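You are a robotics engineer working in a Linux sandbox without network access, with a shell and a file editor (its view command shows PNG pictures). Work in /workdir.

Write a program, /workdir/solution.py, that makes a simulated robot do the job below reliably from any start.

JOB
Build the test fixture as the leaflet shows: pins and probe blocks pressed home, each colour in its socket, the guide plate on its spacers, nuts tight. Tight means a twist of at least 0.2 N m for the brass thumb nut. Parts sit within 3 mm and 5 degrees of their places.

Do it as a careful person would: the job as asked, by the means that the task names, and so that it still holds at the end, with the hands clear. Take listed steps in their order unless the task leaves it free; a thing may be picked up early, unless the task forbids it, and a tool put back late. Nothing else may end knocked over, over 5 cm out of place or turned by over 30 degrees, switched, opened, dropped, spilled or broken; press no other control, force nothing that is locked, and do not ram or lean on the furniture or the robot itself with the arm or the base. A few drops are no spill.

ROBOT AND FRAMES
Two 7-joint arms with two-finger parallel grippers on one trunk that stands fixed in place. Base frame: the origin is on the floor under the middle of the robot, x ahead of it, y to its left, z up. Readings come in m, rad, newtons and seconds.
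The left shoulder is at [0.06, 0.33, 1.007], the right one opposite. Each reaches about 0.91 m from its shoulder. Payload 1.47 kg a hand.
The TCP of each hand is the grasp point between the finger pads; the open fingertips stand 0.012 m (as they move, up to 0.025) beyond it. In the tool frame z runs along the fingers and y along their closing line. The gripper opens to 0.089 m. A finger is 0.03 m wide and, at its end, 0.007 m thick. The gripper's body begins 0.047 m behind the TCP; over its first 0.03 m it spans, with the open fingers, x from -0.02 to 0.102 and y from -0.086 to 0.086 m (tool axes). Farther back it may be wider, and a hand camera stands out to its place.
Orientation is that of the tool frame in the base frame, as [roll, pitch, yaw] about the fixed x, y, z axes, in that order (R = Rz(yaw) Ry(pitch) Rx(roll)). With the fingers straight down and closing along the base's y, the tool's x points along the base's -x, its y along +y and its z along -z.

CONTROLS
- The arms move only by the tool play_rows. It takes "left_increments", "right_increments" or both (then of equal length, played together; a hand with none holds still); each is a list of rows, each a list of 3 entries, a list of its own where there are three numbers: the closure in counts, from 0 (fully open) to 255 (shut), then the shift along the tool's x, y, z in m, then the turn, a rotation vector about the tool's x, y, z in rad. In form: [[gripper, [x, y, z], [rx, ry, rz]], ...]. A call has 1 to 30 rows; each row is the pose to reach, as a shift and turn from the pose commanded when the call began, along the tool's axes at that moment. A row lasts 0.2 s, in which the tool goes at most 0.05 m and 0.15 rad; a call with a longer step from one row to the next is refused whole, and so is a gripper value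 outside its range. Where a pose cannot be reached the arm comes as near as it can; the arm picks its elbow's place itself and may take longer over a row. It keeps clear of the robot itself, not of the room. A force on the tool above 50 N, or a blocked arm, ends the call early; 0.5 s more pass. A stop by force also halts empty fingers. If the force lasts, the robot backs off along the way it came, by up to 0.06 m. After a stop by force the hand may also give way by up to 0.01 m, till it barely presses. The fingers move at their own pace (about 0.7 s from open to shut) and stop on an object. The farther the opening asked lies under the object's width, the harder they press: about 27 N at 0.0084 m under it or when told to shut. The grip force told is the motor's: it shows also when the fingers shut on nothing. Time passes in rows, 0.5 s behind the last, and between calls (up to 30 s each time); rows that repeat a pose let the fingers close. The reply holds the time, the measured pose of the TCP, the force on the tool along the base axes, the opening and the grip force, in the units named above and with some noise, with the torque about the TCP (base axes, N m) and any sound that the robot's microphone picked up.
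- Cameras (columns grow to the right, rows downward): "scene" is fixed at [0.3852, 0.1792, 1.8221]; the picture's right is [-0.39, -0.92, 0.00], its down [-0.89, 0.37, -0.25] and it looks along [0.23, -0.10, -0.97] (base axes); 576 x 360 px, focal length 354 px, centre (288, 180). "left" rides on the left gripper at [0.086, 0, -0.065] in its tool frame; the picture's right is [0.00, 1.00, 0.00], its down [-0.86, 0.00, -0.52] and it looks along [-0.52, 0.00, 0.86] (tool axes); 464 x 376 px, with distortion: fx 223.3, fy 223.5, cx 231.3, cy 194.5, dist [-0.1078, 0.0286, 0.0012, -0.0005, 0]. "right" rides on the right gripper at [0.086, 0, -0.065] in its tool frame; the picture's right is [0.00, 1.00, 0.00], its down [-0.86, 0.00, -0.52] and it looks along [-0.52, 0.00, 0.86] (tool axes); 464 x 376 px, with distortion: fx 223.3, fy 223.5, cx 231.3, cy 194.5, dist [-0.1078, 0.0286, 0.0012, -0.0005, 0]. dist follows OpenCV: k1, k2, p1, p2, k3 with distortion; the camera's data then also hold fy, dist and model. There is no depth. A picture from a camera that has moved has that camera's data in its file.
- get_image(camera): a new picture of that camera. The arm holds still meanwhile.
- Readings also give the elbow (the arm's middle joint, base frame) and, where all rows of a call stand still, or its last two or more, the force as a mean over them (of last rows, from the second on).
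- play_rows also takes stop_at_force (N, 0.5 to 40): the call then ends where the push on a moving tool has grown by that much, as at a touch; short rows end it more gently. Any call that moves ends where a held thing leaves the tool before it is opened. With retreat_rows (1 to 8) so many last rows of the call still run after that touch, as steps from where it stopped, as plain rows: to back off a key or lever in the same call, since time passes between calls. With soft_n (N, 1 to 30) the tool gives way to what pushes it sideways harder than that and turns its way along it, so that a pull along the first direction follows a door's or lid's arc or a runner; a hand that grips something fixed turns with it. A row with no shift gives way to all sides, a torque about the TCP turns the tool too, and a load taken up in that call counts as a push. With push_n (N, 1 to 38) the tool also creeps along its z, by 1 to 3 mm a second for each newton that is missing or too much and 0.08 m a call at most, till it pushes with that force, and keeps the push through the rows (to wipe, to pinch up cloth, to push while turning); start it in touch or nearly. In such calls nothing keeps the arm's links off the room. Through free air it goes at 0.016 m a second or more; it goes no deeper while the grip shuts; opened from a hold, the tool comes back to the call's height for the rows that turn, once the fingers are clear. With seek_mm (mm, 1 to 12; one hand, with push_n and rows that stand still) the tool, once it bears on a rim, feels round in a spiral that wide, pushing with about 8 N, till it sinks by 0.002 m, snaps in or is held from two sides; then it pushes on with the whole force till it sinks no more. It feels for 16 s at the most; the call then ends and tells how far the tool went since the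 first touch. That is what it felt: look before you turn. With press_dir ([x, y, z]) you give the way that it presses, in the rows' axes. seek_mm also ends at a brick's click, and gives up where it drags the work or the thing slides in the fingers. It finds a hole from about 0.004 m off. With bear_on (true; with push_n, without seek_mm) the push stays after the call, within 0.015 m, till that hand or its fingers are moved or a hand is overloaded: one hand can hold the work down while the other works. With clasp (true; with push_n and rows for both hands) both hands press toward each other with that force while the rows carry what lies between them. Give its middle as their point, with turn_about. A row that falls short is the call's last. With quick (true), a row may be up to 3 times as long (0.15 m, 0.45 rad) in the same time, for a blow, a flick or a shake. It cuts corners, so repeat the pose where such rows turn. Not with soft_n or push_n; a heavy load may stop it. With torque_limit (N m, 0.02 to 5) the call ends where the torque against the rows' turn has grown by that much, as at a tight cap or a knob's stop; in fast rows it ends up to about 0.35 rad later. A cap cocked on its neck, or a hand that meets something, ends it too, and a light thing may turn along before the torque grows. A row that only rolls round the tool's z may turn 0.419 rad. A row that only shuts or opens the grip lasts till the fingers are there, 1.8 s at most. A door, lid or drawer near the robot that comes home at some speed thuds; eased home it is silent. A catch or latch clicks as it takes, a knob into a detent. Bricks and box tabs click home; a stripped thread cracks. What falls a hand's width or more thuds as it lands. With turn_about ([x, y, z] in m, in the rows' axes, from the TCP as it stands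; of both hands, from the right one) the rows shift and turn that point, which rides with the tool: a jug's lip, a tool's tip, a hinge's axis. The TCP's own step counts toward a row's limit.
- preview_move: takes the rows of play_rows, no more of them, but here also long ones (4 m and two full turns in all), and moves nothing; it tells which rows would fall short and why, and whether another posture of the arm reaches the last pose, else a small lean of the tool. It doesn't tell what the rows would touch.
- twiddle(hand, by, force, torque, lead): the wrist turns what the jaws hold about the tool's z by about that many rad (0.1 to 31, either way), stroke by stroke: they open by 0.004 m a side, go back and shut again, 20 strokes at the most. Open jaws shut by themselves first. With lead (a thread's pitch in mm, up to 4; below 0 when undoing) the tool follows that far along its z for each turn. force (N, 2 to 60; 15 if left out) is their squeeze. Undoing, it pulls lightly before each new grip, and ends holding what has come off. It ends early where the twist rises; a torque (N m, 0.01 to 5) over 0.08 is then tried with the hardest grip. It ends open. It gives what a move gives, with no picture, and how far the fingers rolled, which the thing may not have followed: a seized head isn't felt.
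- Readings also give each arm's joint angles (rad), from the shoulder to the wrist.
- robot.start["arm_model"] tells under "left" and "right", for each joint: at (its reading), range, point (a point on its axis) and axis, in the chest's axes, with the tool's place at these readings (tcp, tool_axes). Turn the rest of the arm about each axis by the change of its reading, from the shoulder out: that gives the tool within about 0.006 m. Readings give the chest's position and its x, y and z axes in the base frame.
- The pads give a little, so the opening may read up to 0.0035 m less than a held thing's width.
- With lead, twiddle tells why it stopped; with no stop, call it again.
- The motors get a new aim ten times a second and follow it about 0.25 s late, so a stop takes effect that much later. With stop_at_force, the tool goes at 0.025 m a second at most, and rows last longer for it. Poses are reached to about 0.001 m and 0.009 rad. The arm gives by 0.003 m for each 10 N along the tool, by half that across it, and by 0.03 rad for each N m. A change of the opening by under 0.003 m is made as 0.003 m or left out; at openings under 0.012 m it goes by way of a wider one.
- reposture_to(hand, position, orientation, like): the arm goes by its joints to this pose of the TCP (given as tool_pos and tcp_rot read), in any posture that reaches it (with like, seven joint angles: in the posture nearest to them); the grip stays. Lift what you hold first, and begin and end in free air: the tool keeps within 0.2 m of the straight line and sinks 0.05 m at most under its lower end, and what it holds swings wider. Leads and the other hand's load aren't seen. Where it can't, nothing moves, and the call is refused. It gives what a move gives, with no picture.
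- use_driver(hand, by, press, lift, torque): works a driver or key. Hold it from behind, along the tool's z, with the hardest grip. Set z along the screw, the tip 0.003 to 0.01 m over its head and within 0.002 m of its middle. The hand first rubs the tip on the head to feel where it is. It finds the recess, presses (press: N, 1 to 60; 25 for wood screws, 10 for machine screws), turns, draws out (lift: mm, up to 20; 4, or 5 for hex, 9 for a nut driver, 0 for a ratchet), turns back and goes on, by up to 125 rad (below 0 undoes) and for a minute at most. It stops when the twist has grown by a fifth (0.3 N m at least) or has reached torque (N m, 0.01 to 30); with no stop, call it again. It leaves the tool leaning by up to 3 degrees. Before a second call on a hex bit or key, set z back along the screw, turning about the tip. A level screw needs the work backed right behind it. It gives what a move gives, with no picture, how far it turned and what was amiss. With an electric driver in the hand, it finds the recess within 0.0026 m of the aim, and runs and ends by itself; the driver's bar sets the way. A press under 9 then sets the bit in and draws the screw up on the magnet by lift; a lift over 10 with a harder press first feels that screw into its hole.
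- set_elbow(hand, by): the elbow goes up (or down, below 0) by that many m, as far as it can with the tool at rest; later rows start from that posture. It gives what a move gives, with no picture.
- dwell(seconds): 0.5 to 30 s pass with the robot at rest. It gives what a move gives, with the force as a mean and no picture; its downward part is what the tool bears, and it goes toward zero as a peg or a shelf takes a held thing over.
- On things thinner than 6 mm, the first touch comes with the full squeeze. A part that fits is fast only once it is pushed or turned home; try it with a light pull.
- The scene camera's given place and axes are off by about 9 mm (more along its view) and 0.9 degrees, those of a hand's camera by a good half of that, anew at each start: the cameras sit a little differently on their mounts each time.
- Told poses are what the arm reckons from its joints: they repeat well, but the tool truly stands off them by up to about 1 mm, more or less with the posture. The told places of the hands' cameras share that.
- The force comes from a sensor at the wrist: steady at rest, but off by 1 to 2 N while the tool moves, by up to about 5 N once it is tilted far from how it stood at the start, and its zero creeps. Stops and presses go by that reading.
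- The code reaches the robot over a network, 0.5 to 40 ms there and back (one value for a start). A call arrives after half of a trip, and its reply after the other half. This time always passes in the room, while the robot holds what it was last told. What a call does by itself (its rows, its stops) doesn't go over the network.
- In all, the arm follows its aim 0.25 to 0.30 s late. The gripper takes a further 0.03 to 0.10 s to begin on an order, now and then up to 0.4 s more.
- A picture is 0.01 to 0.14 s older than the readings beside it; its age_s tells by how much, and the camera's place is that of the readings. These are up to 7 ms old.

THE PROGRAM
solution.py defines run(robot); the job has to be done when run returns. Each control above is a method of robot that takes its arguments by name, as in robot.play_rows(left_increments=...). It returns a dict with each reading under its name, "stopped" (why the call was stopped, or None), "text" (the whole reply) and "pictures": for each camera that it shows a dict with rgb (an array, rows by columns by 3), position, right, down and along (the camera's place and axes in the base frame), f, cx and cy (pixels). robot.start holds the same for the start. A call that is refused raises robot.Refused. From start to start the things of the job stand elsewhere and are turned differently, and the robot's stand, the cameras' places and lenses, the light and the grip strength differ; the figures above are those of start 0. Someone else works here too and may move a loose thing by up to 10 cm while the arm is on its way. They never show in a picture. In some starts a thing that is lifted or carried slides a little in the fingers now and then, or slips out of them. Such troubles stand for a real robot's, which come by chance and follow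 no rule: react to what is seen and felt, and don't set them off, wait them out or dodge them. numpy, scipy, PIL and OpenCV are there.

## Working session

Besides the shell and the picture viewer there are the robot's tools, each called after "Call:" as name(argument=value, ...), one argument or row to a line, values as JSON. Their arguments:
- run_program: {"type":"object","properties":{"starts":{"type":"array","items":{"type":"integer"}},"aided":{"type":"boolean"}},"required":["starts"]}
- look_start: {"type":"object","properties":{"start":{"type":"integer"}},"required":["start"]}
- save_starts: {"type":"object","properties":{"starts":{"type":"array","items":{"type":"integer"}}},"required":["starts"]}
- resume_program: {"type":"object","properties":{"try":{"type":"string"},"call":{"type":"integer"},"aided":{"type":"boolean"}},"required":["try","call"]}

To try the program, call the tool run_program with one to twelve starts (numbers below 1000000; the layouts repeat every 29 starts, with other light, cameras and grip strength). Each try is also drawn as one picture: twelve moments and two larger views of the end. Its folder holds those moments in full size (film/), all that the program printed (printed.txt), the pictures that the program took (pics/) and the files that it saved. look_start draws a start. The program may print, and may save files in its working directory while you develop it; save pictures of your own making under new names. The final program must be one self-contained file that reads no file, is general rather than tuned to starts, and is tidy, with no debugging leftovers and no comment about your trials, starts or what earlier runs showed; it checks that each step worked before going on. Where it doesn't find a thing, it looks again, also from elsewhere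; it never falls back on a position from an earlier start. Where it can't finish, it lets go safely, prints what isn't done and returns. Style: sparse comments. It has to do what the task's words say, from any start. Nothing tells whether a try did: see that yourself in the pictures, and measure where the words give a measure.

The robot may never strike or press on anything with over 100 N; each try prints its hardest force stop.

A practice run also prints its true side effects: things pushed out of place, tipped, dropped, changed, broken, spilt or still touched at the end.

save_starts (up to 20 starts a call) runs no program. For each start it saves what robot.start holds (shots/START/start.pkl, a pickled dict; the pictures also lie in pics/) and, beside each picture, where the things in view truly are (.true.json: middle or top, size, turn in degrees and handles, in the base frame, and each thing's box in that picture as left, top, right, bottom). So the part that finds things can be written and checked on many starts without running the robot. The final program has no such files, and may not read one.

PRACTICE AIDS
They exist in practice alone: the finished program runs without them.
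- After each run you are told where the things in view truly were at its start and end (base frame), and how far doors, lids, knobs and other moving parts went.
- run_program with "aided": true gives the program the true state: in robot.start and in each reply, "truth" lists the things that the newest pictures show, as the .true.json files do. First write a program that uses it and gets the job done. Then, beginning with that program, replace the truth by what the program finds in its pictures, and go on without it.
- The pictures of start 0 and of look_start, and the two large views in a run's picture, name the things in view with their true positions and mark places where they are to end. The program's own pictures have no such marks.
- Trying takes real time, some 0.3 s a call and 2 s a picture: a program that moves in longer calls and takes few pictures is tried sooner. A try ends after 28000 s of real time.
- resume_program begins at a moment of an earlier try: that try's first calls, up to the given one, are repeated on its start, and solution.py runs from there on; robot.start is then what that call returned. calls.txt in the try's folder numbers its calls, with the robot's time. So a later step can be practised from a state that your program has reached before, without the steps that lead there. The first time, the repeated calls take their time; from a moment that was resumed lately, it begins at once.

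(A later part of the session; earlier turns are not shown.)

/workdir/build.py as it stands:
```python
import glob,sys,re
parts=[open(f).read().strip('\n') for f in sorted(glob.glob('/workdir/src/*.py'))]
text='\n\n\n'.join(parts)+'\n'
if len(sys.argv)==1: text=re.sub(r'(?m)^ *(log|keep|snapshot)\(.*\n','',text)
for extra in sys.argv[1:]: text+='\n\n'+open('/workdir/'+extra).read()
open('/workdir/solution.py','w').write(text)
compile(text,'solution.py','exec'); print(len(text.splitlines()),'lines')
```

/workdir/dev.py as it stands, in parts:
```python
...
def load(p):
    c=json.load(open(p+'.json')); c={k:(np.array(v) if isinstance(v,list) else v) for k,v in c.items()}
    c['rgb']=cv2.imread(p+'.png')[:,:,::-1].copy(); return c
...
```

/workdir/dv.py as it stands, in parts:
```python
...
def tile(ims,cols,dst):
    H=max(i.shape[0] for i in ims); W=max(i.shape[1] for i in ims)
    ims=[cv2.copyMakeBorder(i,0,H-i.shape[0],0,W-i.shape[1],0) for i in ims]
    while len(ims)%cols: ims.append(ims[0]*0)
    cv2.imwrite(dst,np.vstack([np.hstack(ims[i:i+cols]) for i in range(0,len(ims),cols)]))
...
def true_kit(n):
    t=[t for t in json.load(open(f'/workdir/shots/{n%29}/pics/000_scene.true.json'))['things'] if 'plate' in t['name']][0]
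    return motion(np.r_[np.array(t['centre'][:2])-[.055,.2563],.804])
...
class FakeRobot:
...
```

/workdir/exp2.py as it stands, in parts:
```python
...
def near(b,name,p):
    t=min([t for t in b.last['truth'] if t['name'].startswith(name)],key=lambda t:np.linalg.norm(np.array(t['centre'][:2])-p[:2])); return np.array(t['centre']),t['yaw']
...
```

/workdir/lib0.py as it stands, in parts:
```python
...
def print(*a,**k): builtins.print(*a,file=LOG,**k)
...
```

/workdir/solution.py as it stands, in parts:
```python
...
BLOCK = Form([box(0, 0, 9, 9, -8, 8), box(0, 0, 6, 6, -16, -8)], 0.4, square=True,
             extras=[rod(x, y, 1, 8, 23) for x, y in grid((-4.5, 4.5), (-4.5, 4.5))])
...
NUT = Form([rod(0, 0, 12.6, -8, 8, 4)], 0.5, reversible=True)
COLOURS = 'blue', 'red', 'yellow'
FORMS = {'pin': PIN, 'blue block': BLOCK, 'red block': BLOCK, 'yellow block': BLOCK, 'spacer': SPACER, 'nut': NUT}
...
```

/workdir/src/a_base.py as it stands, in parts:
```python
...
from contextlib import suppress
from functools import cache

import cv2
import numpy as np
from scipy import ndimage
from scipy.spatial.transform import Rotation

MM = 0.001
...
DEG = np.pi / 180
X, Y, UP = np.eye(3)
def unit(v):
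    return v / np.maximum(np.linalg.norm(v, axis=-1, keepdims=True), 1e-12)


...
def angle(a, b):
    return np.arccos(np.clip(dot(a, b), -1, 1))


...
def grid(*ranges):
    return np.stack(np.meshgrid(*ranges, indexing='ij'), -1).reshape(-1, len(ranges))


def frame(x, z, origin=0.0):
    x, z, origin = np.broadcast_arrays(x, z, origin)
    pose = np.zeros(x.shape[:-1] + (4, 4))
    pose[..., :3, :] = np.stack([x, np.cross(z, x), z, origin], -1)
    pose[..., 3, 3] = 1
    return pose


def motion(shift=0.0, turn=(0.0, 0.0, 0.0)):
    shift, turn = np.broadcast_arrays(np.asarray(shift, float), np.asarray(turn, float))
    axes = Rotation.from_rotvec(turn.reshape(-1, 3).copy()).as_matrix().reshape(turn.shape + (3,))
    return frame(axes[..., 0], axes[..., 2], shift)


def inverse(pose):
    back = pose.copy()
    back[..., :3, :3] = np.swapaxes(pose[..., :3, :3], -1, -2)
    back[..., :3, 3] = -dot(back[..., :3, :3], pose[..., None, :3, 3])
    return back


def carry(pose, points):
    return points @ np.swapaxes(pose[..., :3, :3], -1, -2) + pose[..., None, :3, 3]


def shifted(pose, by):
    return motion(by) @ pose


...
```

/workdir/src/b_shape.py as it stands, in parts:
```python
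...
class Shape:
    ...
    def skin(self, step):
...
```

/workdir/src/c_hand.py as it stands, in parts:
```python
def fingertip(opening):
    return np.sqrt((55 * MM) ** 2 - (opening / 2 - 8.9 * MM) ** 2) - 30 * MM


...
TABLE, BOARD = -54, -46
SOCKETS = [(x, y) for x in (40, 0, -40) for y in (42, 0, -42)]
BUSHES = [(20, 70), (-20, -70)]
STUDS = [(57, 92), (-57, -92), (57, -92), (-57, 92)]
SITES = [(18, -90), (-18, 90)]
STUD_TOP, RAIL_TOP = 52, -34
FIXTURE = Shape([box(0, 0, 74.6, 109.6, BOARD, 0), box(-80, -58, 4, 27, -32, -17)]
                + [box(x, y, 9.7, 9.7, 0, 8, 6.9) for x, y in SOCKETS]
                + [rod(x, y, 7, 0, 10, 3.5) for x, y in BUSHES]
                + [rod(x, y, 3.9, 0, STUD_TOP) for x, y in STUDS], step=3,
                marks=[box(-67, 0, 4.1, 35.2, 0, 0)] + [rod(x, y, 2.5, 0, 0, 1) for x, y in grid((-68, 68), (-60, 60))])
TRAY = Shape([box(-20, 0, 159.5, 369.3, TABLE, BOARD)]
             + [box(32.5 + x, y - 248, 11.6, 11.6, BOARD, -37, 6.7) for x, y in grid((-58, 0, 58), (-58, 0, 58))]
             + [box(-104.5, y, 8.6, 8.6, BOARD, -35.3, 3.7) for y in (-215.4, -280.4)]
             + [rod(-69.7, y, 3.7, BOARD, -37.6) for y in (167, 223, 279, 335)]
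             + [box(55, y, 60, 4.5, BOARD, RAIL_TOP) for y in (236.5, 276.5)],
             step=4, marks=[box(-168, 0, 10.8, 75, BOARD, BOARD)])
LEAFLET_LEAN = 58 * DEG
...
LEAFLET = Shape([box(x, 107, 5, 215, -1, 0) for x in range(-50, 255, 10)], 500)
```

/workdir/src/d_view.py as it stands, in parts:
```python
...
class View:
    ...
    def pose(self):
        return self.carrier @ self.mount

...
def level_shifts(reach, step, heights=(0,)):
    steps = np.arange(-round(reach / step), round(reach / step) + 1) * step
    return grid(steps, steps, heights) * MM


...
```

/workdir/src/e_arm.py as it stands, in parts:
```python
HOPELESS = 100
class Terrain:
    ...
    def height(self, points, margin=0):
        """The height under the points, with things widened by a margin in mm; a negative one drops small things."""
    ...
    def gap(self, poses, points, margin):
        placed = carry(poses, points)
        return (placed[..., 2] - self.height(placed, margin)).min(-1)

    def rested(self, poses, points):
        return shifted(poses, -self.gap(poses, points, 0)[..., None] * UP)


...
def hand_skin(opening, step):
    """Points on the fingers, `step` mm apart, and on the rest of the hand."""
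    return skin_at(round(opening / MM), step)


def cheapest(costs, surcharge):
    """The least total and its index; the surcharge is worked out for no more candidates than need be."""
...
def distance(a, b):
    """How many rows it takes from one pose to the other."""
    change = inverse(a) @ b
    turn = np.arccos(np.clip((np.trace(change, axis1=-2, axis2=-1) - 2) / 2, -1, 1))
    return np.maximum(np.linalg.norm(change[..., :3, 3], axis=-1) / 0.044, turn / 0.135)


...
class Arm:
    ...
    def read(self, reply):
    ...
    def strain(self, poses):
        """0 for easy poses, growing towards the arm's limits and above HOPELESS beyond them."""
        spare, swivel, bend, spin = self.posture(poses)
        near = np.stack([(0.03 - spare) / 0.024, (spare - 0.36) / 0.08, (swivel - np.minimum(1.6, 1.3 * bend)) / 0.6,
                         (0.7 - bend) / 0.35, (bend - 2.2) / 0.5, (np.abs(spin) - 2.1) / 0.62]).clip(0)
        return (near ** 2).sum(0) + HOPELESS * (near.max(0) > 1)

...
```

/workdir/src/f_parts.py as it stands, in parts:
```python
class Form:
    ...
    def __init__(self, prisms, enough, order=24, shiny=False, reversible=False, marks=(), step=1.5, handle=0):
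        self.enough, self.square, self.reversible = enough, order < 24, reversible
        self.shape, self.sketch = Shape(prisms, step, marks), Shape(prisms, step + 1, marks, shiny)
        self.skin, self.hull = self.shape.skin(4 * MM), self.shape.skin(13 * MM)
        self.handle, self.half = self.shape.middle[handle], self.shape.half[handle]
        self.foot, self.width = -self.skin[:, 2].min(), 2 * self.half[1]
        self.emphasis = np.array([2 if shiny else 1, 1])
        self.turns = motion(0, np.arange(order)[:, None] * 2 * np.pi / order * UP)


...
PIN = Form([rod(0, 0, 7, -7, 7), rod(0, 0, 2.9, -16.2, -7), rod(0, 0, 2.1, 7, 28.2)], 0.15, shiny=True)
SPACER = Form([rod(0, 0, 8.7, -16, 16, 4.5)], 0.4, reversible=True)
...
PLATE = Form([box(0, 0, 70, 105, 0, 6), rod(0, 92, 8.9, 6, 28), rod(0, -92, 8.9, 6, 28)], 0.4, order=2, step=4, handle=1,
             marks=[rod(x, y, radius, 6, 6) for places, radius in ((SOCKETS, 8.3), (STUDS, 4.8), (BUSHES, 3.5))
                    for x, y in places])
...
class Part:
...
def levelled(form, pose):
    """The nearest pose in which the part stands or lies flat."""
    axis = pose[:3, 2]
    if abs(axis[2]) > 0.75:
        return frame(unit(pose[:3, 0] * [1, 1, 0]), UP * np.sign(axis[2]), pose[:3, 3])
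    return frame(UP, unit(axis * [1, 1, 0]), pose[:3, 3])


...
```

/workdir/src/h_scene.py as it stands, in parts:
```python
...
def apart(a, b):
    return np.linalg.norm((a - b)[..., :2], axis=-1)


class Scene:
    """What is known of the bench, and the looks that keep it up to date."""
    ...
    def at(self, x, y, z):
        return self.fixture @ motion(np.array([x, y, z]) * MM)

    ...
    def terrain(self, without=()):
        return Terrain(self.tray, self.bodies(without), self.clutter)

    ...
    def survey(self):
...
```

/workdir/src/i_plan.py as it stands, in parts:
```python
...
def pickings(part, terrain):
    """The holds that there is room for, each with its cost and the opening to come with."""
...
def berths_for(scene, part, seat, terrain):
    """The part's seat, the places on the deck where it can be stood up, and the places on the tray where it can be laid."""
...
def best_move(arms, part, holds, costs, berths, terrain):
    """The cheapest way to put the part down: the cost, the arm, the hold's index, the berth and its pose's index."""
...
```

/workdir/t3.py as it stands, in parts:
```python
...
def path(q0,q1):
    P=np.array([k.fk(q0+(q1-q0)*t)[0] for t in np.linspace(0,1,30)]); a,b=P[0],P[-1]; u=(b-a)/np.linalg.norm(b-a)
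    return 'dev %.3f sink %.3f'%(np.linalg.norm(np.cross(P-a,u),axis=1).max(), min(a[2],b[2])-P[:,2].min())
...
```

```bash
cd /workdir && sed -i 's/^STUDS = .*/STUDS = [(57, -92), (-57, 92), (-57, -92), (57, 92)]/' src/c_hand.py && cat > q1.py <<'E'
from dv import *
import sys
def mkscene(n,seed=0):
    sc=Scene(FakeRobot()); K=true_kit(n); sc.fixture=sc.tray=K
    sc.leaflet=sc.at(215,-80,-7)@motion(0,-LEAFLET_LEAN*Y)
    sc.colours=[dict(b='blue',r='red',y='yellow')[c] for c in 'brbybrryy']
    T=json.load(open(f'shots/{n}/pics/000_scene.true.json'))['things']; rnd=np.random.default_rng(seed)
    sc.loose=[Part('plate',sc.at(55,256.3,-34))]; G=sc.terrain()
    known=pickle.load(open(f'data/p{n}.pkl','rb')) if os.path.exists(f'data/p{n}.pkl') else []
    for t in T:
        w=t['name'].split(); name=w[0]+' block' if w[-1]=='block' else w[-1]
        if name not in FORMS or name=='plate': continue
        c=np.array(t['centre']); f=FORMS[name]
        k=[p for nm,p in known if nm==name and np.linalg.norm(p[:3,3]-c)<.012]
        if k: sc.loose.append(Part(name,k[0])); continue
        best=None
        for yaw in ([t['yaw']+180] if f is BLOCK and t['tilt']==90 else [])+list(rnd.uniform(0,360,30)):
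            p=motion(c,Rotation.from_euler('ZY',[yaw,t['tilt']],degrees=True).as_rotvec())
            p=p@motion(-(f.skin[:,2].max()-f.foot)/2*UP); g=abs(G.gap(p,f.skin,0))
            if best is None or g<best[0]-.0007: best=g,p
        sc.loose.append(Part(name,G.rested(best[1],f.skin)))
    for nm,p in known:
        if nm=='nut' and p[1,3]>K[1,3]-.1 and p[2,2]**2>.5: sc.loose.append(Part('nut',p))
    while sum(p.name=='nut' for p in sc.loose)<4:
        T=sc.terrain(); c=sc.at(rnd.uniform(-190,170),rnd.uniform(0,390),0)[:3,3]
        if T.height(c,30)<K[2,3]-.045: sc.loose.append(Part('nut',T.rested(motion(c),NUT.skin)))
    return sc
def go(n):
    sc=mkscene(n); out=[]; tt=0; moves=0; worst=0
    steps=[('pin',b) for b in BUSHES]+[(c+' block',s) for c in COLOURS for s,k in zip(SOCKETS,sc.colours) if k==c]+[('spacer',s) for s in STUDS]+[('plate',(0,0))]+[('nut',s) for s in STUDS]
    for name,seat in steps:
        part=min([p for p in sc.loose if p.name==name],key=lambda p:apart(p.place,sc.at(*seat,0)[:3,3])); txt=''; odd=False
        where=((part.place-sc.fixture[:3,3])*1e3).round()[:2].astype(int).tolist()
        for k in range(6):
            t0=time.time(); T=sc.terrain([part]); holds,costs,ops=pickings(part,T); berths=berths_for(sc,part,seat,T)
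            own=[costs+a.strain(part.pose@holds)+.7*a.parked for a in sc.arms] if len(holds) else [costs]*2
            cost,arm,h,berth,i=best_move(sc.arms,part,holds,own,berths,T); tt+=time.time()-t0
            if arm is None: txt+=f' STUCK({len(holds)})'; odd=True; break
            for a in sc.arms: a.parked=a is not arm
            hd=holds[h]; al=np.degrees(np.arccos(-hd[2,2].clip(-1,1)))*np.sign(hd[2,0]+1e-9); g=inverse(hd)[:3,3]
            txt+=f" {arm.name[0]}{'G' if berth.home else 'R' if berth.lean<1 else 'S'}{cost:.1f}[a{al:.0f} x{g[0]*1e3:.0f} d{(fingertip(part.form.width)-g[2])*1e3:.0f}{'t' if ops[h]<part.form.width+.008 else ''}]"
            part.pose=berth.poses[i]; moves+=1; odd|=cost>8 or berth.home and cost>4
            if berth.home: break
        else: odd=True
        part.pose=sc.at(*seat,SEATS[part.form][0]-7.5*(name=='nut'))
        sc.loose.remove(part); sc.fitted.append(part)
        if odd or V: out.append(f'   {name} {where}->{seat}:{txt}')
    return '\n'.join([f'{n} {sc.fixture[:2,3]} moves {moves} cpu {tt:.0f}']+out)
V='v' in sys.argv
if __name__=='__main__':
    for n in sys.argv[1:]:
        if n!='v': print(go(int(n)),flush=True)
E
export OMP_NUM_THREADS=1; (python3 q1.py 13 v > /tmp/a.txt 2>&1 & python3 q1.py 25 v > /tmp/b.txt 2>&1; wait); cat /tmp/a.txt /tmp/b.txt
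```

```text
13 [ 0.54 -0.07] moves 24 cpu 28
   pin [-199, -160]->(20, 70): STUCK(0)
   pin [96, -380]->(-20, -70): STUCK(0)
   blue block [-1, -172]->(40, 42): rR10.0[a120 x-12 d7] rS4.6[a80 x-4 d4] rG0.4[a0 x-0 d5]
   blue block [112, -286]->(40, -42): STUCK(0)
   blue block [-67, -362]->(0, 0): rS4.6[a80 x-4 d4] rG0.3[a0 x-0 d5]
   red block [115, -167]->(40, 0): rS4.6[a80 x-4 d4] rG0.3[a0 x-0 d5]
   red block [-136, -215]->(0, -42): rS6.5[a80 x-8 d4t] rG0.3[a0 x-4 d5]
   red block [-104, -239]->(-40, 42): STUCK(0)
   yellow block [161, -318]->(0, 42): rR10.1[a70 x4 d3t] rS4.8[a80 x-4 d4] rG0.3[a0 x4 d5]
   yellow block [-138, -354]->(-40, 0): rR8.6[a-100 x-0 d4] rS4.6[a80 x-4 d4] rG0.3[a0 x-0 d5]
   yellow block [-16, -381]->(-40, -42): STUCK(0)
   spacer [119, 57]->(57, -92): rG0.1[a0 x-0 d4]
   spacer [-160, 91]->(-57, 92): rG0.1[a-10 x-0 d5]
   spacer [-148, -131]->(-57, -92): rG0.1[a-10 x-0 d5]
   spacer [-78, 243]->(57, 92): rG0.1[a-10 x-0 d5]
   plate [55, 256]->(0, 0): lG0.8[a0 x-0 d-8]
   nut [-175, 6]->(57, -92): lG1.0[a10 x-4 d4]
   nut [-145, 287]->(-57, 92): lG0.4[a-5 x-0 d5]
   nut [-42, 349]->(-57, -92): lG0.3[a0 x-0 d7]
   nut [-150, 388]->(57, 92): lG0.7[a-15 x8 d5]
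25 [ 0.69 -0.12] moves 25 cpu 33
   pin [-50, -253]->(20, 70): STUCK(77)
   pin [-143, -312]->(-20, -70): rS5.4[a90 x-12 d4] rG0.3[a0 x-0 d5]
   blue block [-126, -214]->(40, 42): STUCK(0)
   blue block [8, -381]->(40, -42): STUCK(78)
   blue block [-116, -357]->(0, 0): rS4.3[a80 x-4 d4] rG0.2[a0 x-0 d5]
   red block [135, -148]->(40, 0): STUCK(139)
   red block [-94, -178]->(0, -42): rS4.1[a80 x-4 d4] rG0.3[a0 x-4 d5]
   red block [148, -279]->(-40, 42): rS5.8[a-15 x-12 d6] rG0.4[a0 x-0 d5]
   yellow block [56, -345]->(0, 42): rR8.4[a90 x4 d5] rR8.3[a-90 x-0 d5] rR8.3[a-90 x-0 d5] rS4.2[a80 x-4 d4] rG0.3[a0 x4 d5]
   yellow block [-189, -313]->(-40, 0): rS4.7[a60 x-4 d2] rG0.2[a0 x-0 d5]
   yellow block [-37, -384]->(-40, -42): STUCK(1)
   spacer [-194, -111]->(57, -92): rG0.3[a10 x-0 d4]
   spacer [-106, 277]->(-57, 92): rG0.1[a10 x-0 d5]
   spacer [-66, 390]->(-57, -92): rG1.2[a30 x-4 d7]
   spacer [-169, 392]->(57, 92): lS5.2[a80 x-8 d3] lG0.5[a20 x-4 d7]
   plate [55, 256]->(0, 0): lG0.7[a10 x-3 d-10]
   nut [119, 13]->(57, -92): rG4.0[a20 x-8 d3]
   nut [-175, 6]->(-57, 92): rG0.3[a0 x-0 d5]
   nut [-147, -57]->(-57, -92): rG0.2[a0 x-0 d7]
   nut [154, 237]->(57, 92): lG2.3[a-150 x-8 d4]
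```

```bash
cd /workdir && cat > q2.py <<'E'
from q1 import *
def hmap(sc,s=1.3):
    T=sc.terrain(); K=sc.fixture; c=((K[:2,3]-T.origin)/MM).astype(int)
    H=T.heights[c[0]-230:c[0]+200,c[1]-430:c[1]+430]; im=np.clip((H-.75)/.07*255,0,255).astype(np.uint8)
    im=cv2.applyColorMap(im[::-1,::-1].copy(),cv2.COLORMAP_JET)
    return cv2.resize(im,None,fx=s,fy=s,interpolation=cv2.INTER_NEAREST)
if __name__=='__main__': tile([hmap(mkscene(int(n))) for n in sys.argv[1:]],1,'v/h.png')
E
python3 q2.py 13 25
```

```text
(no output)
```

View /workdir/v/h.png

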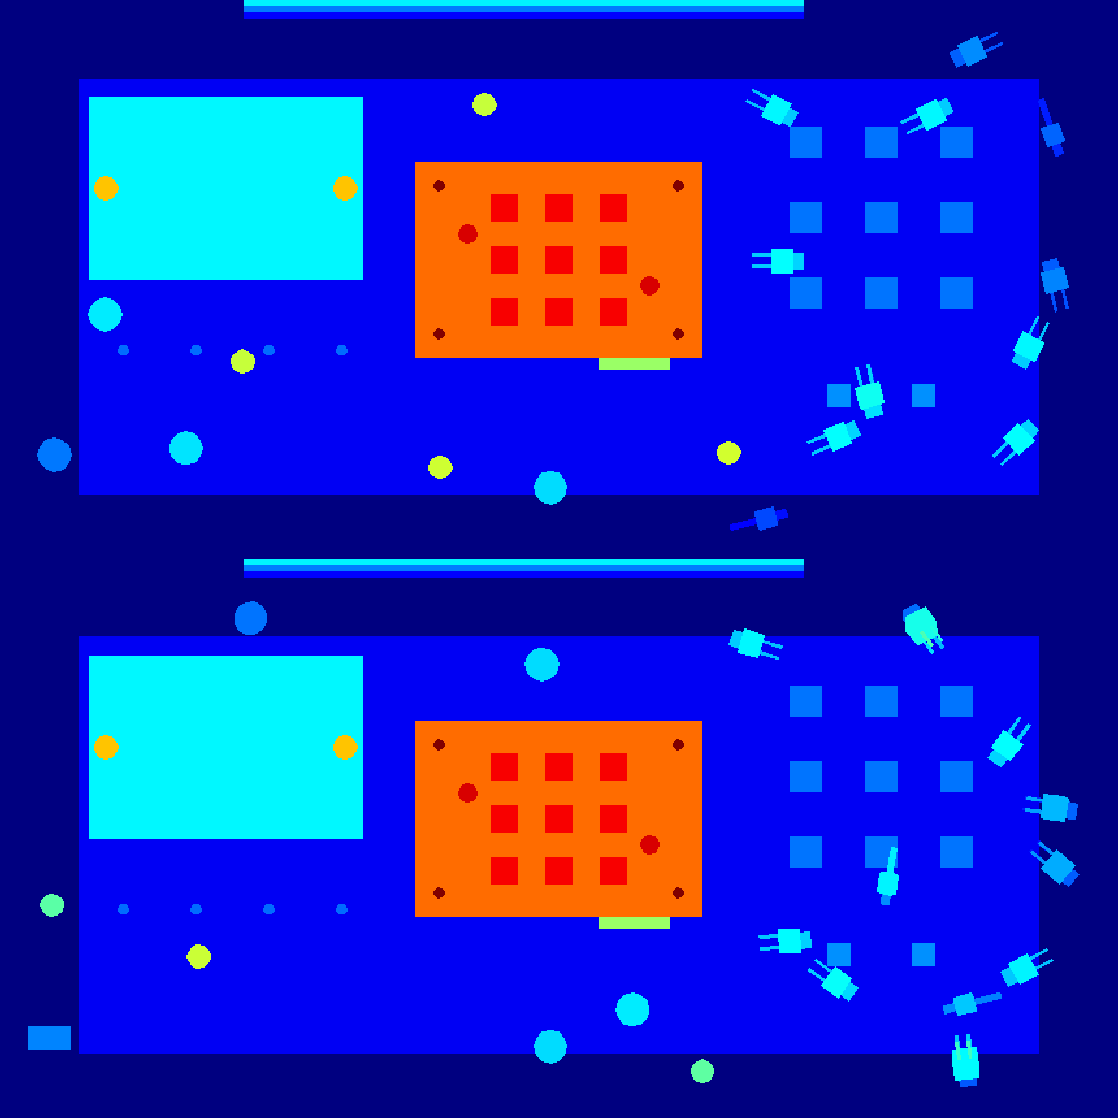

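```bash
cd /workdir && sed -i 's/self.foot, self.width = -self.skin\[:, 2\].min(), 2 \* self.half\[1\]/self.foot, self.head = -self.skin[:, 2].min(), self.skin[:, 2].max()/' src/f_parts.py && cat > src/i_plan.py <<'E'
# For each form in its seat: its height over the deck and how far it sinks in (mm), the push (N), the tool's lean (degrees).
SEATS = {PIN: (17, 9, 20, 16), BLOCK: (16, 8, 20, 16), SPACER: (16, STUD_TOP, 5, 46), PLATE: (32, 20, 8, 16), NUT: (53, 7, 5, 46)}


def about(axis, degrees):
    return motion(0, np.multiply.outer(degrees, axis) * DEG)


def hold_at(width, pitch, across, deep):
    """The tool closing along y, pitched from straight down, with its tip so many mm past the origin."""
    return about(Y, pitch) @ frame(X, -UP) @ motion(np.multiply.outer(across * MM, X) + np.multiply.outer(deep * MM - fingertip(width), UP))


@cache
def holds_of(form, endwise):
    """Poses of the tool in the part's frame that grip it by its sides or its ends, their costs, and the width gripped."""
    if endwise:
        stations, width = motion((form.head - form.foot) / 2 * UP, np.pi / 2 * X)[None], form.head + form.foot
        contact, least, gain = level_shifts(1, 1)[:, [0, 2, 1]], 0.99, 1
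    else:
        stations, width = form.turns @ motion(form.handle), 2 * form.half[1]
        contact = grid(np.linspace(-0.95, 0.95, 12) if form is BLOCK else [0], [0], np.linspace(-0.95, 0.95, 20)) * form.half
        least, gain = 0.2 if form is BLOCK else 0.45, max(form.half[2] / (11 * MM), 1)
    pitch, across, deep = grid(np.r_[-180:180:10, -15, -5, 5, 15], np.arange(-12, 13, 4), np.r_[-6, -3.5:8:1.5, 9, 12]).T
    holds, tip = hold_at(width, pitch, across, deep), fingertip(width)
    pads = carry(inverse(holds), contact)
    cover = gain * ((np.abs(pads[..., 0]) < 13.5 * MM) & (pads[..., 2] < tip - 1.4 * MM)).mean(1)
    costs = 4 * (1 - cover).clip(0) ** 2 + 0.5 * (across / 12) ** 2 + 0.1 * (5 - deep).clip(0) * (gain == 1)
    good = cover > least
    if form is PLATE:
        good &= carry(holds, grid((-15 * MM, 15 * MM), [0], [tip]))[..., 2].min(1) > 1.5 * MM - form.half[2]
        stations = np.concatenate([stations, stations @ about(UP, 180)])
    return (stations[:, None] @ holds[good]).reshape(-1, 4, 4), np.tile(costs[good], len(stations)), width


def crowding(terrain, tools, opening):
    """0 where the hand has ample room, growing as it has less, and HOPELESS where it has too little."""
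    fingers, body = hand_skin(opening, 4)
    costs = np.zeros(len(tools))
    for points, margin, least, ample, weight in ((fingers[::11], 2, 1.2, 2, 0), (body[::11], 6, 5, 6, 0), (body, 6, 5, 15, 1),
                                                 (fingers, 2, 1.2, 2.5, 0.3), (fingers[::2], 4, -99, 0, 0.6)):
        for some in np.array_split(np.flatnonzero(costs < HOPELESS), len(tools) // 400 + 1):
            gap = terrain.gap(tools[some], points, margin) / MM
            costs[some] += HOPELESS * (gap < least) + weight * ((ample - gap) / min(ample - least, 10)).clip(0, 1)
    return costs


def way_back(tools):
    """The direction between the pads that is nearest to upright."""
    return unit(UP - tools[..., :3, 1] * tools[..., 2:3, 1])


class Berth:
    """Poses in which a part can be put down, and what each costs until the part is home."""

    def __init__(self, poses, sink=0, force=0, lean=92, home=False):
        self.poses, self.costs = poses, np.zeros(len(poses))
        self.sink, self.force, self.lean, self.home = sink * MM, force, lean * DEG, home

    def efforts(self, arm, holds):
        """The costs of putting the part down with each hold in each pose, room aside."""
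        tools = self.poses @ holds[:, None]
        lean = angle(tools[..., :3, 2], -UP)
        costs = np.full(lean.shape, float(HOPELESS))
        costs[lean < self.lean] = arm.strain(tools[lean < self.lean])
        return costs + self.costs + self.home * (lean / self.lean) ** 2


class Plan:
    """The cheapest next move that brings a part nearer to its seat: onto it, upright onto the deck, or onto the tray."""

    def __init__(self, scene, part, seat):
        self.scene, self.part, self.form, self.terrain = scene, part, part.form, scene.terrain([part])
        self.turns = np.concatenate([self.form.turns @ about(X, flip) for flip in (0, 180)[:1 + self.form.reversible]])
        height, *fitting = SEATS[self.form]
        self.berths = [Berth(scene.at(*seat, height) @ self.turns, *fitting, home=True)]
        self.later = [] if self.form is PLATE else [(3, self.sites), (7, self.spots)]
        self.cost, self.arm, self.hold, self.width, self.opening, self.berth, self.index = (HOPELESS / 2, *[None] * 6)

    def sites(self):
        scene, form = self.scene, self.form
        if form is PIN:
            taken = np.array([other.place for other in scene.loose + scene.fitted if other is not self.part] + [0 * UP])
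            sites = [scene.at(*bush, SEATS[PIN][0] + 4.5) for bush in BUSHES]
            return Berth(np.reshape([site @ self.turns for site in sites if apart(site[:3, 3], taken).min() > 12 * MM], (-1, 4, 4)), 4.5, 6)
        sites = [scene.at(*site, form.foot / MM) for site in SITES]
        turns = about(UP, np.arange(0, 360, 15)) if form is BLOCK else self.turns
        return Berth(np.reshape([site @ turns for site in sites if self.terrain.gap(site, form.hull, 6) > -MM], (-1, 4, 4)))

    def spots(self):
        rest = levelled(self.form, shifted(self.part.pose, -self.part.place))
        if self.form is PIN:
            rest = frame(UP, X) if rest[2, 2] > 0.5 else rest
        spots = carry(self.scene.tray, grid(np.arange(-150, 115, 20), np.arange(-335, 340, 20), [BOARD]) * MM)
        spots = spots[self.terrain.height(spots, 22) < spots[:, 2] + MM]
        crowded = sum(self.terrain.height(spots, margin) > spots[:, 2] + MM for margin in (30, 45))
        chosen = []
        for spot in spots[np.argsort(crowded + 3 * apart(spots, self.scene.at(-100, 0, 0)[:3, 3]))]:
            if len(chosen) < 24 and all(apart(spot, other) > 35 * MM for other in chosen):
                chosen.append(spot)
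        poses = shifted(about(UP, np.arange(0, 360, 20)) @ rest, np.reshape(chosen, (-1, 1, 3))).reshape(-1, 4, 4)
        berth = Berth(self.terrain.rested(poses, self.form.skin), lean=55)
        berth.costs += 2
        return berth

    def onward(self, poses):
        """For each resting pose, the cost of the easiest move on to one of the berths known so far."""
        width = 2 * self.form.half[1]
        usual = hold_at(width, np.array([0, 10, -10, 80, 90]), np.array([0, 0, 0, 4, 8]), np.array([5, 4, 4, 4, 4]))
        holds = (self.form.turns[:, None] @ usual).reshape(-1, 4, 4)
        tools = poses @ holds[:, None]
        level = (tools[..., 2, 2] < -0.93) & (np.abs(tools[..., 2, 1]) < 0.13)
        room, costs = crowding(self.terrain, tools[level], width + 12 * MM), []
        for arm in self.scene.arms:
            taking = np.full(level.shape, float(HOPELESS))
            taking[level] = room + arm.strain(tools[level])
            putting = np.min([berth.efforts(arm, holds).min(1) for berth in self.berths], 0)
            costs.append((taking + putting[:, None]).min(0))
        return 3 + np.min(costs, 0)

    def each_berth(self, floor):
        """The berths that could still beat the best move so far; the dearer ones are worked out when needed."""
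        yield from self.berths
        while self.later and self.later[0][0] + floor < self.cost:
            berth = self.later.pop(0)[1]()
            if len(berth.poses):
                berth.costs += self.onward(berth.poses).clip(max=25)
                self.berths.append(berth)
                yield berth

    def consider(self, arms, holds, costs, width, openings):
        """Pairs the holds with the poses of all berths and keeps the best pair."""
        takings = [costs + 0.7 * arm.parked + arm.strain(self.part.pose @ holds) for arm in arms]
        for berth in self.each_berth(np.min(takings)):
            count = len(berth.poses)
            for arm, taking in zip(arms, takings):
                usable = np.argsort(taking)[:min((taking + berth.costs.min() < self.cost).sum(), 120000 // count)]
                cameras = (self.part.pose @ holds[usable, None])[..., :3, 0], (berth.poses @ holds[usable, None])[..., :3, 0]
                totals = (taking[usable, None] + berth.efforts(arm, holds[usable]) + 0.15 * angle(*cameras)).ravel()

                def surcharge(some):
                    tools = berth.poses[some % count] @ holds[usable[some // count]]
                    return 0.7 * sum(crowding(self.terrain, tools, width + more * MM) for more in (0, 8))
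                cost, best = cheapest(np.where(totals < self.cost, totals, HOPELESS), surcharge)
                if cost < self.cost:
                    self.cost, self.arm, self.berth, self.index = cost, arm, berth, best % count
                    self.hold, self.opening, self.width = holds[usable[best // count]], openings[usable[best // count]], width

    def pickings(self, endwise):
        """The holds that there is room for where the part lies, their costs, the width and the openings to come with."""
        holds, costs, width = holds_of(self.form, endwise)
        tools = self.part.pose @ holds
        costs = costs + 6 * tools[:, 2, 1] ** 2 + HOPELESS * ((tools[:, 2, 2] > -0.6) | (np.abs(tools[:, 2, 1]) > 0.6))
        costs[costs < HOPELESS] += crowding(self.terrain, tools[costs < HOPELESS], width) / 2
        holds, tools, costs = (each[costs < HOPELESS / 2] for each in (holds, tools, costs))
        openings = width + np.array([12, 6]) * MM
        room = np.array([crowding(self.terrain, tools, opening) for opening in openings]) + [[0], [0.8]]
        askew = np.abs(tools[:, 2, 1]) > 0.1
        room[:, askew] += crowding(self.terrain, shifted(tools[askew], 15 * MM * way_back(tools[askew])), openings[1]) / 2
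        return holds, costs + room.min(0), width, openings[room.argmin(0)]

    def choose(self, random, whim):
        """Picks a hold; the more whim, the likelier it differs from one that has failed."""
        for endwise, floor in ((False, 0), (True, 8 if self.form is BLOCK else 4)):
            if floor < self.cost and not (endwise and self.form is PLATE):
                holds, costs, width, openings = self.pickings(endwise)
                if len(holds):
                    moods = np.sin((self.part.pose @ holds)[:, :3].reshape(-1, 12) @ (random.normal(size=12) * [2, 2, 4, 60] * 3 if False else random.normal(size=12) * np.tile([2, 2, 4, 60], 3)))
                    self.consider(self.scene.arms, holds, costs + floor + whim * (1 + moods), width, openings)
        return self.arm is not None
E
python3 - <<'E'
s=open('/workdir/src/i_plan.py').read()
import re
s=re.sub(r"moods = np.sin\(.*\n","moods = np.sin(holds[:, :3].reshape(-1, 12) @ (random.normal(size=12) * np.tile([2, 2, 4, 60], 3)))\n",s)
open('/workdir/src/i_plan.py','w').write(s)
s=open('/workdir/q1.py').read()
a=s.index("            t0=time.time(); T=sc.terrain([part])"); b=s.index("            part.pose=berth.poses[i]")
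s=s[:a]+'''            t0=time.time(); P=Plan(sc,part,seat); ok=P.choose(np.random.default_rng(0),0); tt+=time.time()-t0
            if not ok: txt+=f' STUCK{[int((P.pickings(e)[1]<50).sum()) for e in (False,True)]}'; odd=True; STUCK.append((n,copy.deepcopy(part.pose),sc.terrain())); break
            cost,arm,hd,berth,i=P.cost,P.arm,P.hold,P.berth,P.index
            for a in sc.arms: a.parked=a is not arm
            al=np.degrees(np.arccos(-hd[2,2].clip(-1,1)))*np.sign(hd[2,0]+1e-9); g=inverse(hd)[:3,3]; end=abs(hd[2,1])>.9
            txt+=f" {arm.name[0]}{'G' if berth.home else 'R' if berth.lean<1 else 'S'}{cost:.1f}"+("END" if end else '')+(f"[a{al:.0f} x{g[0]*1e3:.0f} d{(fingertip(P.width)-g[2])*1e3:.0f}{'t' if P.opening<P.width+.008 else ''}]" if V else '')
'''+s[b:]
s=s.replace("import sys","import sys,copy\nSTUCK=[]").replace("odd|=cost>8 or berth.home and cost>4","odd|=cost>14 or berth.home and cost>5 or k>2 or end")
open('/workdir/q1.py','w').write(s)
E
export OMP_NUM_THREADS=1; (python3 q1.py 13 v > /tmp/a.txt 2>&1 & python3 q1.py 25 v > /tmp/b.txt 2>&1; wait); cat /tmp/a.txt /tmp/b.txt | grep -v "spacer\|nut"
```

```text
13 [ 0.54 -0.07] moves 31 cpu 41
   pin [-199, -160]->(20, 70): lR12.3END[a90 x8 d4] lR8.1[a-90 x-0 d4] lR8.0[a-90 x-0 d7] lR8.0[a-90 x-0 d7] lR8.0[a-90 x-0 d7] lR8.0[a-90 x-0 d7]
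   pin [96, -380]->(-20, -70): STUCK[0, 0]
   blue block [-1, -172]->(40, 42): rS9.0[a90 x-12 d4] rG0.4[a0 x-0 d5]
   blue block [112, -286]->(40, -42): rS6.6[a80 x-4 d-2] rG0.4[a0 x-0 d5]
   blue block [-67, -362]->(0, 0): rS4.6[a80 x-4 d4] rG0.3[a0 x-0 d5]
   red block [115, -167]->(40, 0): rS4.7[a80 x-4 d4] rG0.3[a0 x-0 d5]
   red block [-136, -215]->(0, -42): rS5.8[a60 x-0 d-1] rG0.3[a0 x-4 d5]
   red block [-104, -239]->(-40, 42): STUCK[18, 73]
   yellow block [161, -318]->(0, 42): rS5.9[a80 x-4 d-0] rG0.3[a0 x4 d5]
   yellow block [-138, -354]->(-40, 0): rS7.3[a90 x-12 d7] rG0.3[a0 x-0 d5]
   yellow block [-16, -381]->(-40, -42): rS8.4[a80 x0 d-3] rG0.4[a0 x-0 d5]
   plate [55, 256]->(0, 0): lG0.8[a0 x-0 d-8]
25 [ 0.69 -0.12] moves 30 cpu 37
   pin [-50, -253]->(20, 70): STUCK[77, 6]
   pin [-143, -312]->(-20, -70): rS5.4[a90 x-12 d4] rG0.3[a0 x-0 d5]
   blue block [-126, -214]->(40, 42): rR11.5[a90 x-0 d-3] rS4.6[a80 x-4 d4] rG0.8[a5 x-4 d5]
   blue block [8, -381]->(40, -42): rS6.0[a80 x-4 d-2] rG0.5[a0 x-0 d5]
   blue block [-116, -357]->(0, 0): rS4.3[a80 x-4 d4] rG0.2[a0 x-0 d5]
   red block [135, -148]->(40, 0): rR18.4END[a90 x8 d4] rS5.2[a80 x-4 d4] rG0.5[a5 x-0 d5]
   red block [-94, -178]->(0, -42): rS4.1[a80 x-4 d4] rG0.3[a0 x-4 d5]
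   red block [148, -279]->(-40, 42): rG3.4[a-10 x-12 d4]
   yellow block [56, -345]->(0, 42): rS6.6[a90 x-12 d7] rG0.3[a0 x4 d5]
   yellow block [-189, -313]->(-40, 0): rS4.7[a60 x-4 d2] rG0.2[a0 x-0 d5]
   yellow block [-37, -384]->(-40, -42): rS5.4[a80 x-4 d-0] rG0.5[a0 x-0 d5]
   plate [55, 256]->(0, 0): lG0.7[a10 x-3 d-10]
```

```bash
cd /workdir && python3 - <<'E'
def sub(path, old, new):
    s=open(path).read()
    assert s.count(old)==1, (path, old, s.count(old))
    open(path,'w').write(s.replace(old,new))
p='src/i_plan.py'
sub(p,'''        rest = levelled(self.form, shifted(self.part.pose, -self.part.place))
        if self.form is PIN:
            rest = frame(UP, X) if rest[2, 2] > 0.5 else rest
''','''        now = shifted(self.part.pose, -self.part.place)
        rest = min(levelled(self.form, now) @ self.form.turns, key=lambda pose: distance(pose, now))
        if self.form is PIN and rest[2, 2] > 0.5:
            rest = frame(UP, X)
''')
sub(p,'''        for arm in self.scene.arms:
            taking = np.full(level.shape, float(HOPELESS))
            taking[level] = room + arm.strain(tools[level])
            putting = np.min([berth.efforts(arm, holds).min(1) for berth in self.berths], 0)
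            costs.append((taking + putting[:, None]).min(0))
        return 3 + np.min(costs, 0)
''','''        used = level.any(1)
        for arm, berth in product(self.scene.arms, self.berths):
            taking = np.full(level.shape, float(HOPELESS))
            taking[level] = room + arm.strain(tools[level])
            putting = berth.efforts(arm, holds[used])
            putting[putting < 12] += self.room((berth.poses @ holds[used, None])[putting < 12], width)
            costs.append((taking[used] + putting.min(1)[:, None]).min(0))
        return 3 + np.min(costs, 0)

    def room(self, tools, width):
        """The crowding of the hand as it puts the part down and lets go."""
        return 0.7 * (crowding(self.terrain, tools, width) + crowding(self.terrain, tools, width + 8 * MM))
''')
sub(p,'''                    tools = berth.poses[some % count] @ holds[usable[some // count]]
                    return 0.7 * sum(crowding(self.terrain, tools, width + more * MM) for more in (0, 8))
''','''                    return self.room(berth.poses[some % count] @ holds[usable[some // count]], width)
''')
sub(p,'np.r_[-6, -3.5:8:1.5, 9, 12]','np.r_[-5:8:1.5, 9, 12]')
sub(p,'least, gain = 0.2 if form is BLOCK','least, gain = 0.15 if form is BLOCK')
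sub(p,"        return 0.7 * (crowding(self.terrain, tools, width) + crowding(self.terrain, tools, width + 8 * MM))","        return 0.7 * sum(crowding(self.terrain, tools, width + more * MM) for more in (0, 8))")
sub('src/a_base.py','from functools import cache\n','from functools import cache\nfrom itertools import product\n')
sub('src/a_base.py','from scipy import ndimage\n','')
E
grep -n ndimage src/*.py; export OMP_NUM_THREADS=1; (timeout 560 python3 q1.py 13 0 2 4 6 8 10 12 14 16 18 > /tmp/a.txt 2>&1 & timeout 560 python3 q1.py 25 1 3 5 7 9 11 15 17 19 20 > /tmp/b.txt 2>&1; wait); cat /tmp/a.txt /tmp/b.txt
```

```text
13 [ 0.54 -0.07] moves 34 cpu 41
   pin [-199, -160]->(20, 70): lR31.3END lR31.1END lR27.4 lR27.4 lR27.4 lR27.4
   pin [96, -380]->(-20, -70): STUCK[0, 0]
   red block [-104, -239]->(-40, 42): rR30.5 rS6.3 rG0.4
0 [0.69 0.03] moves 29 cpu 33
   pin [-9, -168]->(20, 70): STUCK[0, 0]
   red block [122, 68]->(40, 0): STUCK[349, 35]
   yellow block [4, -147]->(-40, 0): rR29.0 rS4.6 rG0.5
   yellow block [116, -321]->(-40, -42): rR28.8 rS5.7 rG0.7
25 [ 0.69 -0.12] moves 33 cpu 38
   pin [-50, -253]->(20, 70): rR27.4 rS4.4 rG0.5
   blue block [-126, -214]->(40, 42): rR30.1 rS5.1 rG0.8
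   red block [135, -148]->(40, 0): rR37.0END rS5.0 rG0.5
1 [ 0.64 -0.12] moves 34 cpu 37
   pin [117, -122]->(20, 70): rR27.3 rS5.7 rG0.3
   blue block [27, -148]->(40, 42): rR28.1 rS5.7 rG0.4
   blue block [-196, -295]->(0, 0): rR29.2 rS4.3 rG0.2
```

```bash
cd /workdir && sed -i 's/np.array(\[0, 10, -10, 80, 90\]), np.array(\[0, 0, 0, 4, 8\]), np.array(\[5, 4, 4, 4, 4\])/np.array([0, 10, -10, -80, -90]), np.array([0, 0, 0, 4, 12]), np.array([5, 4, 4, 4, 4])/' src/i_plan.py; export OMP_NUM_THREADS=1; (timeout 100 python3 -X faulthandler -c "
import faulthandler,sys; faulthandler.dump_traceback_later(80); sys.argv=['q1.py','2']; exec(open('q1.py').read())" > /tmp/a.txt 2>&1 & timeout 100 python3 q1.py 13 25 > /tmp/b.txt 2>&1; wait); cat /tmp/a.txt /tmp/b.txt; free -m
```

```text
2 [0.69 0.03] moves 32 cpu 33
   pin [118, -245]->(-20, -70): rR15.2END rS5.1 rG0.3
   nut [132, 19]->(57, -92): STUCK[756, 0]
   nut [149, 102]->(-57, -92): STUCK[2016, 0]
13 [ 0.54 -0.07] moves 34 cpu 33
   pin [-199, -160]->(20, 70): lR31.3END lR31.1END lR27.4 lR27.4 lR27.4 lR27.4
   pin [96, -380]->(-20, -70): STUCK[0, 0]
25 [ 0.69 -0.12] moves 33 cpu 31
   red block [135, -148]->(40, 0): rR18.7END rS4.7 rG0.5
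               total        used        free      shared  buff/cache   available
Mem:            3984         354        3584          13         264        3629
Swap:              0           0           0
```

```bash
cd /workdir && cat > dev_tail.py <<'E'
import pickle as _pickle, time as _time, traceback as _tb, zlib as _zlib
np.set_printoptions(precision=4, suppress=True, linewidth=200, legacy='1.25')
_LOG = open('log.txt', 'a'); _KEPT = open('kept.pkl', 'ab'); _SPY = [None]
def log(*a):
    print(*a, file=_LOG); _LOG.flush()
class Spy:
    def __init__(s, robot, n=0):
        s._r = robot; s.start = robot.start; s.Refused = robot.Refused; s.n = n; s.truth = robot.start.get('truth'); s.t0 = _time.time(); s.t = 0; _SPY[0] = s
    def __getattr__(s, name):
        f = getattr(s._r, name)
        def call(**kw):
            try: r = f(**kw)
            except s.Refused as e:
                log('  REFUSED', name, e); raise
            s.n += 1; s.t = r.get('t', s.t)
            if r.get('truth'): s.truth = r['truth']
            hand = kw.get('hand') or kw.get('camera') or ('left' if 'left_increments' in kw else 'right')
            short = ' '.join(str(len(v)) if 'increments' in k else f'{k}={np.round(v, 2) if not isinstance(v, str) else v}' for k, v in kw.items() if k not in ('hand', 'camera'))
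            if name == 'get_image': log(f'  #{s.n} pic {hand}'); return r
            log(f"  #{s.n} t={s.t:.0f} {hand[0]} {name[:4]} {short} p={r.get(hand + '_tool_pos')} op={r.get(hand + '_opening')} F={r.get(hand + '_contact_force')} q={np.round(r.get(hand + '_joint angles', 0), 1).tolist()}", (r.get('stopped') or '')[:170], r.get('heard') or '')
            return r
        return call
def pack(view, truth=None):
    return dict(rgb=view.rgb.astype(np.uint8), carrier=view.carrier, focal=view.focal, centre=view.centre, dist=view.dist, mount=view.mount,
                fingers=view.fingers and view.fingers.prisms, truth=truth)
def _named(bodies):
    names = {FIXTURE: 'FIXTURE', TRAY: 'TRAY', LEAFLET: 'LEAFLET', PLATE.shape: 'PLATE.shape', PIN.shape: 'PIN.shape', BLOCK.shape: 'BLOCK.shape', NUT.shape: 'NUT.shape', SPACER.shape: 'SPACER.shape'}
    return [(names[s], p) for s, p in bodies]
def keep(tag, view, part, bodies):
    s = _SPY[0]; near = [t for t in s.truth or [] if np.linalg.norm(t['centre'] - part.place) < .025 and part.name.split()[0] in t['name']]
    _pickle.dump(dict(tag=tag, n=s.n, view=pack(view, s.truth), name=part.name, pose=part.pose, bodies=_named(bodies)), _KEPT); _KEPT.flush()
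    if near:
        mid = carry(part.pose, np.array([[0, 0, (part.form.head - part.form.foot) / 2]]))[0]
        log('      truth', tag, ((near[0]['centre'] - mid) * 1e3).round(1), 'tilt', near[0]['tilt'], 'vs', round(float(np.degrees(np.arccos(part.pose[2, 2].clip(-1, 1))))))
def snapshot(scene, tag):
    s = _SPY[0]; parts = lambda ps: [(p.name, p.pose, p.share, p.sure, p.fresh) for p in ps]
    state = dict(n=s.n, fixture=scene.fixture, tray=scene.tray, leaflet=scene.leaflet, colours=scene.colours, clutter=scene.clutter, clear=scene.clear, loose=parts(scene.loose), fitted=parts(scene.fitted),
                 arms=[{k: v for k, v in vars(a).items() if k not in ('robot', 'reply')} for a in scene.arms])
    open(f'snap_{tag}.pkl', 'wb').write(_zlib.compress(_pickle.dumps(state), 1)); log(f'== {tag} call {s.n} t={s.t:.0f} real={_time.time() - s.t0:.0f}')
def restore(path, robot):
    d = _pickle.loads(_zlib.decompress(open(path, 'rb').read())); scene = Scene.__new__(Scene); scene.robot = robot; scene.arms = []
    for a in d.pop('arms'):
        arm = Arm.__new__(Arm); vars(arm).update(a); arm.robot = robot; scene.arms.append(arm)
    for k in ('loose', 'fitted'):
        ps = []
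        for name, pose, share, sure, fresh in d[k]:
            p = Part(name, pose, share); p.sure, p.fresh = sure, fresh; ps.append(p)
        d[k] = ps
    n = d.pop('n'); vars(scene).update(d)
    if hasattr(robot, 'n'): robot.n = n
    return scene
E
cat > dev_survey.py <<'E'
def run(robot):
    spy = Spy(robot); scene = Scene(spy)
    scene.survey(); snapshot(scene, 'survey')
    from collections import Counter
    print(''.join(c[0] for c in scene.colours), ' '.join(f'{k[:3]}{v}' for k, v in sorted(Counter(p.name for p in scene.loose).items())), round(spy.t))
E
python3 build.py dev_tail.py dev_survey.py
```

```text
1411 lines
```

Call:
run_program(
  starts=[0,2],
  aided=true,
)

```text
start 0: the program ran to its end; ended at 105 s after 78 calls; force stops 0; side effects: none; picture: runs/025_start0/film.png
truly, at the start (base frame, m): green guide plate middle [0.75, 0.286, 0.784], turned -90.0 degrees; white spacer middle [0.655, 0.219, 0.774], turned -85.0 degrees; white spacer middle [0.629, 0.18, 0.774], turned -101.0 degrees; white spacer middle [0.499, 0.257, 0.766], turned 84.0 degrees; white spacer middle [0.627, 0.421, 0.766], turned -10.0 degrees; blue probe block middle [0.504, -0.057, 0.761], turned 130.0 degrees; red probe block middle [0.819, 0.095, 0.767], turned 129.0 degrees; blue probe block middle [0.634, -0.229, 0.767], turned -102.0 degrees; yellow probe block middle [0.808, -0.292, 0.767], turned 15.0 degrees; blue probe block middle [0.546, -0.251, 0.767], turned -20.0 degrees; red probe block middle [0.75, -0.327, 0.767], turned -80.0 degrees; red probe block middle [0.57, -0.354, 0.762], turned -75.0 degrees; yellow probe block middle [0.541, 0.019, 0.767], turned -54.0 degrees; yellow probe block middle [0.696, -0.116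, 0.767], turned -29.0 degrees; tooling pin middle [0.686, -0.144, 0.765], turned 68.0 degrees; tooling pin middle [0.621, -0.189, 0.765], turned 13.0 degrees
truly, at the end (base frame, m): green guide plate middle [0.75, 0.286, 0.784], turned -90.0 degrees; white spacer middle [0.655, 0.219, 0.774], turned -85.0 degrees; white spacer middle [0.629, 0.18, 0.774], turned -101.0 degrees; white spacer middle [0.499, 0.257, 0.766], turned 84.0 degrees; white spacer middle [0.627, 0.421, 0.766], turned -10.0 degrees; blue probe block middle [0.504, -0.057, 0.761], turned 130.0 degrees; red probe block middle [0.819, 0.095, 0.767], turned 129.0 degrees; blue probe block middle [0.634, -0.229, 0.767], turned -102.0 degrees; yellow probe block middle [0.808, -0.292, 0.767], turned 15.0 degrees; blue probe block middle [0.546, -0.251, 0.767], turned -20.0 degrees; red probe block middle [0.75, -0.327, 0.767], turned -80.0 degrees; red probe block middle [0.57, -0.354, 0.762], turned -75.0 degrees; yellow probe block middle [0.541, 0.019, 0.767], turned -54.0 degrees; yellow probe block middle [0.696, -0.116, 0.767], turned -29.0 degrees; tooling pin middle [0.686, -0.144, 0.765], turned 68.0 degrees; tooling pin middle [0.621, -0.189, 0.765], turned 13.0 degrees
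brbybrryy blu3 nut5 pin10 pla1 red3 spa4 unk12 yel3 105

start 2: the program ran to its end; ended at 101 s after 73 calls; force stops 0; side effects: none; picture: runs/025_start2/film.png
truly, at the start (base frame, m): green guide plate middle [0.75, 0.286, 0.784], turned -90.0 degrees; white spacer middle [0.645, 0.394, 0.774], turned -109.0 degrees; white spacer middle [0.588, 0.06, 0.774], turned 89.0 degrees; white spacer middle [0.587, 0.142, 0.774], turned -132.0 degrees; white spacer middle [0.565, 0.332, 0.774], turned 100.0 degrees; blue probe block middle [0.64, -0.265, 0.767], turned 42.0 degrees; red probe block middle [0.631, -0.158, 0.767], turned -14.0 degrees; blue probe block middle [0.554, -0.312, 0.767], turned 30.0 degrees; yellow probe block middle [0.579, -0.151, 0.767], turned -70.0 degrees; blue probe block middle [0.647, -0.325, 0.767], turned -56.0 degrees; red probe block middle [0.84, -0.141, 0.766], turned 5.0 degrees; red probe block middle [0.665, -0.183, 0.767], turned -164.0 degrees; yellow probe block middle [0.575, -0.072, 0.767], turned -11.0 degrees; yellow probe block middle [0.579, -0.22, 0.767], turned -175.0 degrees; tooling pin middle [0.816, -0.22, 0.765], turned -39.0 degrees; tooling pin middle [0.534, -0.028, 0.765], turned -1.0 degrees
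truly, at the end (base frame, m): green guide plate middle [0.75, 0.286, 0.784], turned -90.0 degrees; white spacer middle [0.645, 0.394, 0.774], turned -109.0 degrees; white spacer middle [0.588, 0.06, 0.774], turned 89.0 degrees; white spacer middle [0.587, 0.142, 0.774], turned -132.0 degrees; white spacer middle [0.565, 0.332, 0.774], turned 100.0 degrees; blue probe block middle [0.64, -0.265, 0.767], turned 42.0 degrees; red probe block middle [0.631, -0.158, 0.767], turned -14.0 degrees; blue probe block middle [0.554, -0.312, 0.767], turned 30.0 degrees; yellow probe block middle [0.579, -0.151, 0.767], turned -70.0 degrees; blue probe block middle [0.647, -0.325, 0.767], turned -56.0 degrees; red probe block middle [0.84, -0.141, 0.766], turned 5.0 degrees; red probe block middle [0.665, -0.183, 0.767], turned -164.0 degrees; yellow probe block middle [0.575, -0.072, 0.767], turned -11.0 degrees; yellow probe block middle [0.579, -0.22, 0.767], turned -175.0 degrees; tooling pin middle [0.816, -0.22, 0.765], turned -39.0 degrees; tooling pin middle [0.534, -0.028, 0.765], turned -1.0 degrees
brbybrryy blu3 nut4 pin5 pla1 red3 spa5 unk9 yel3 101
```

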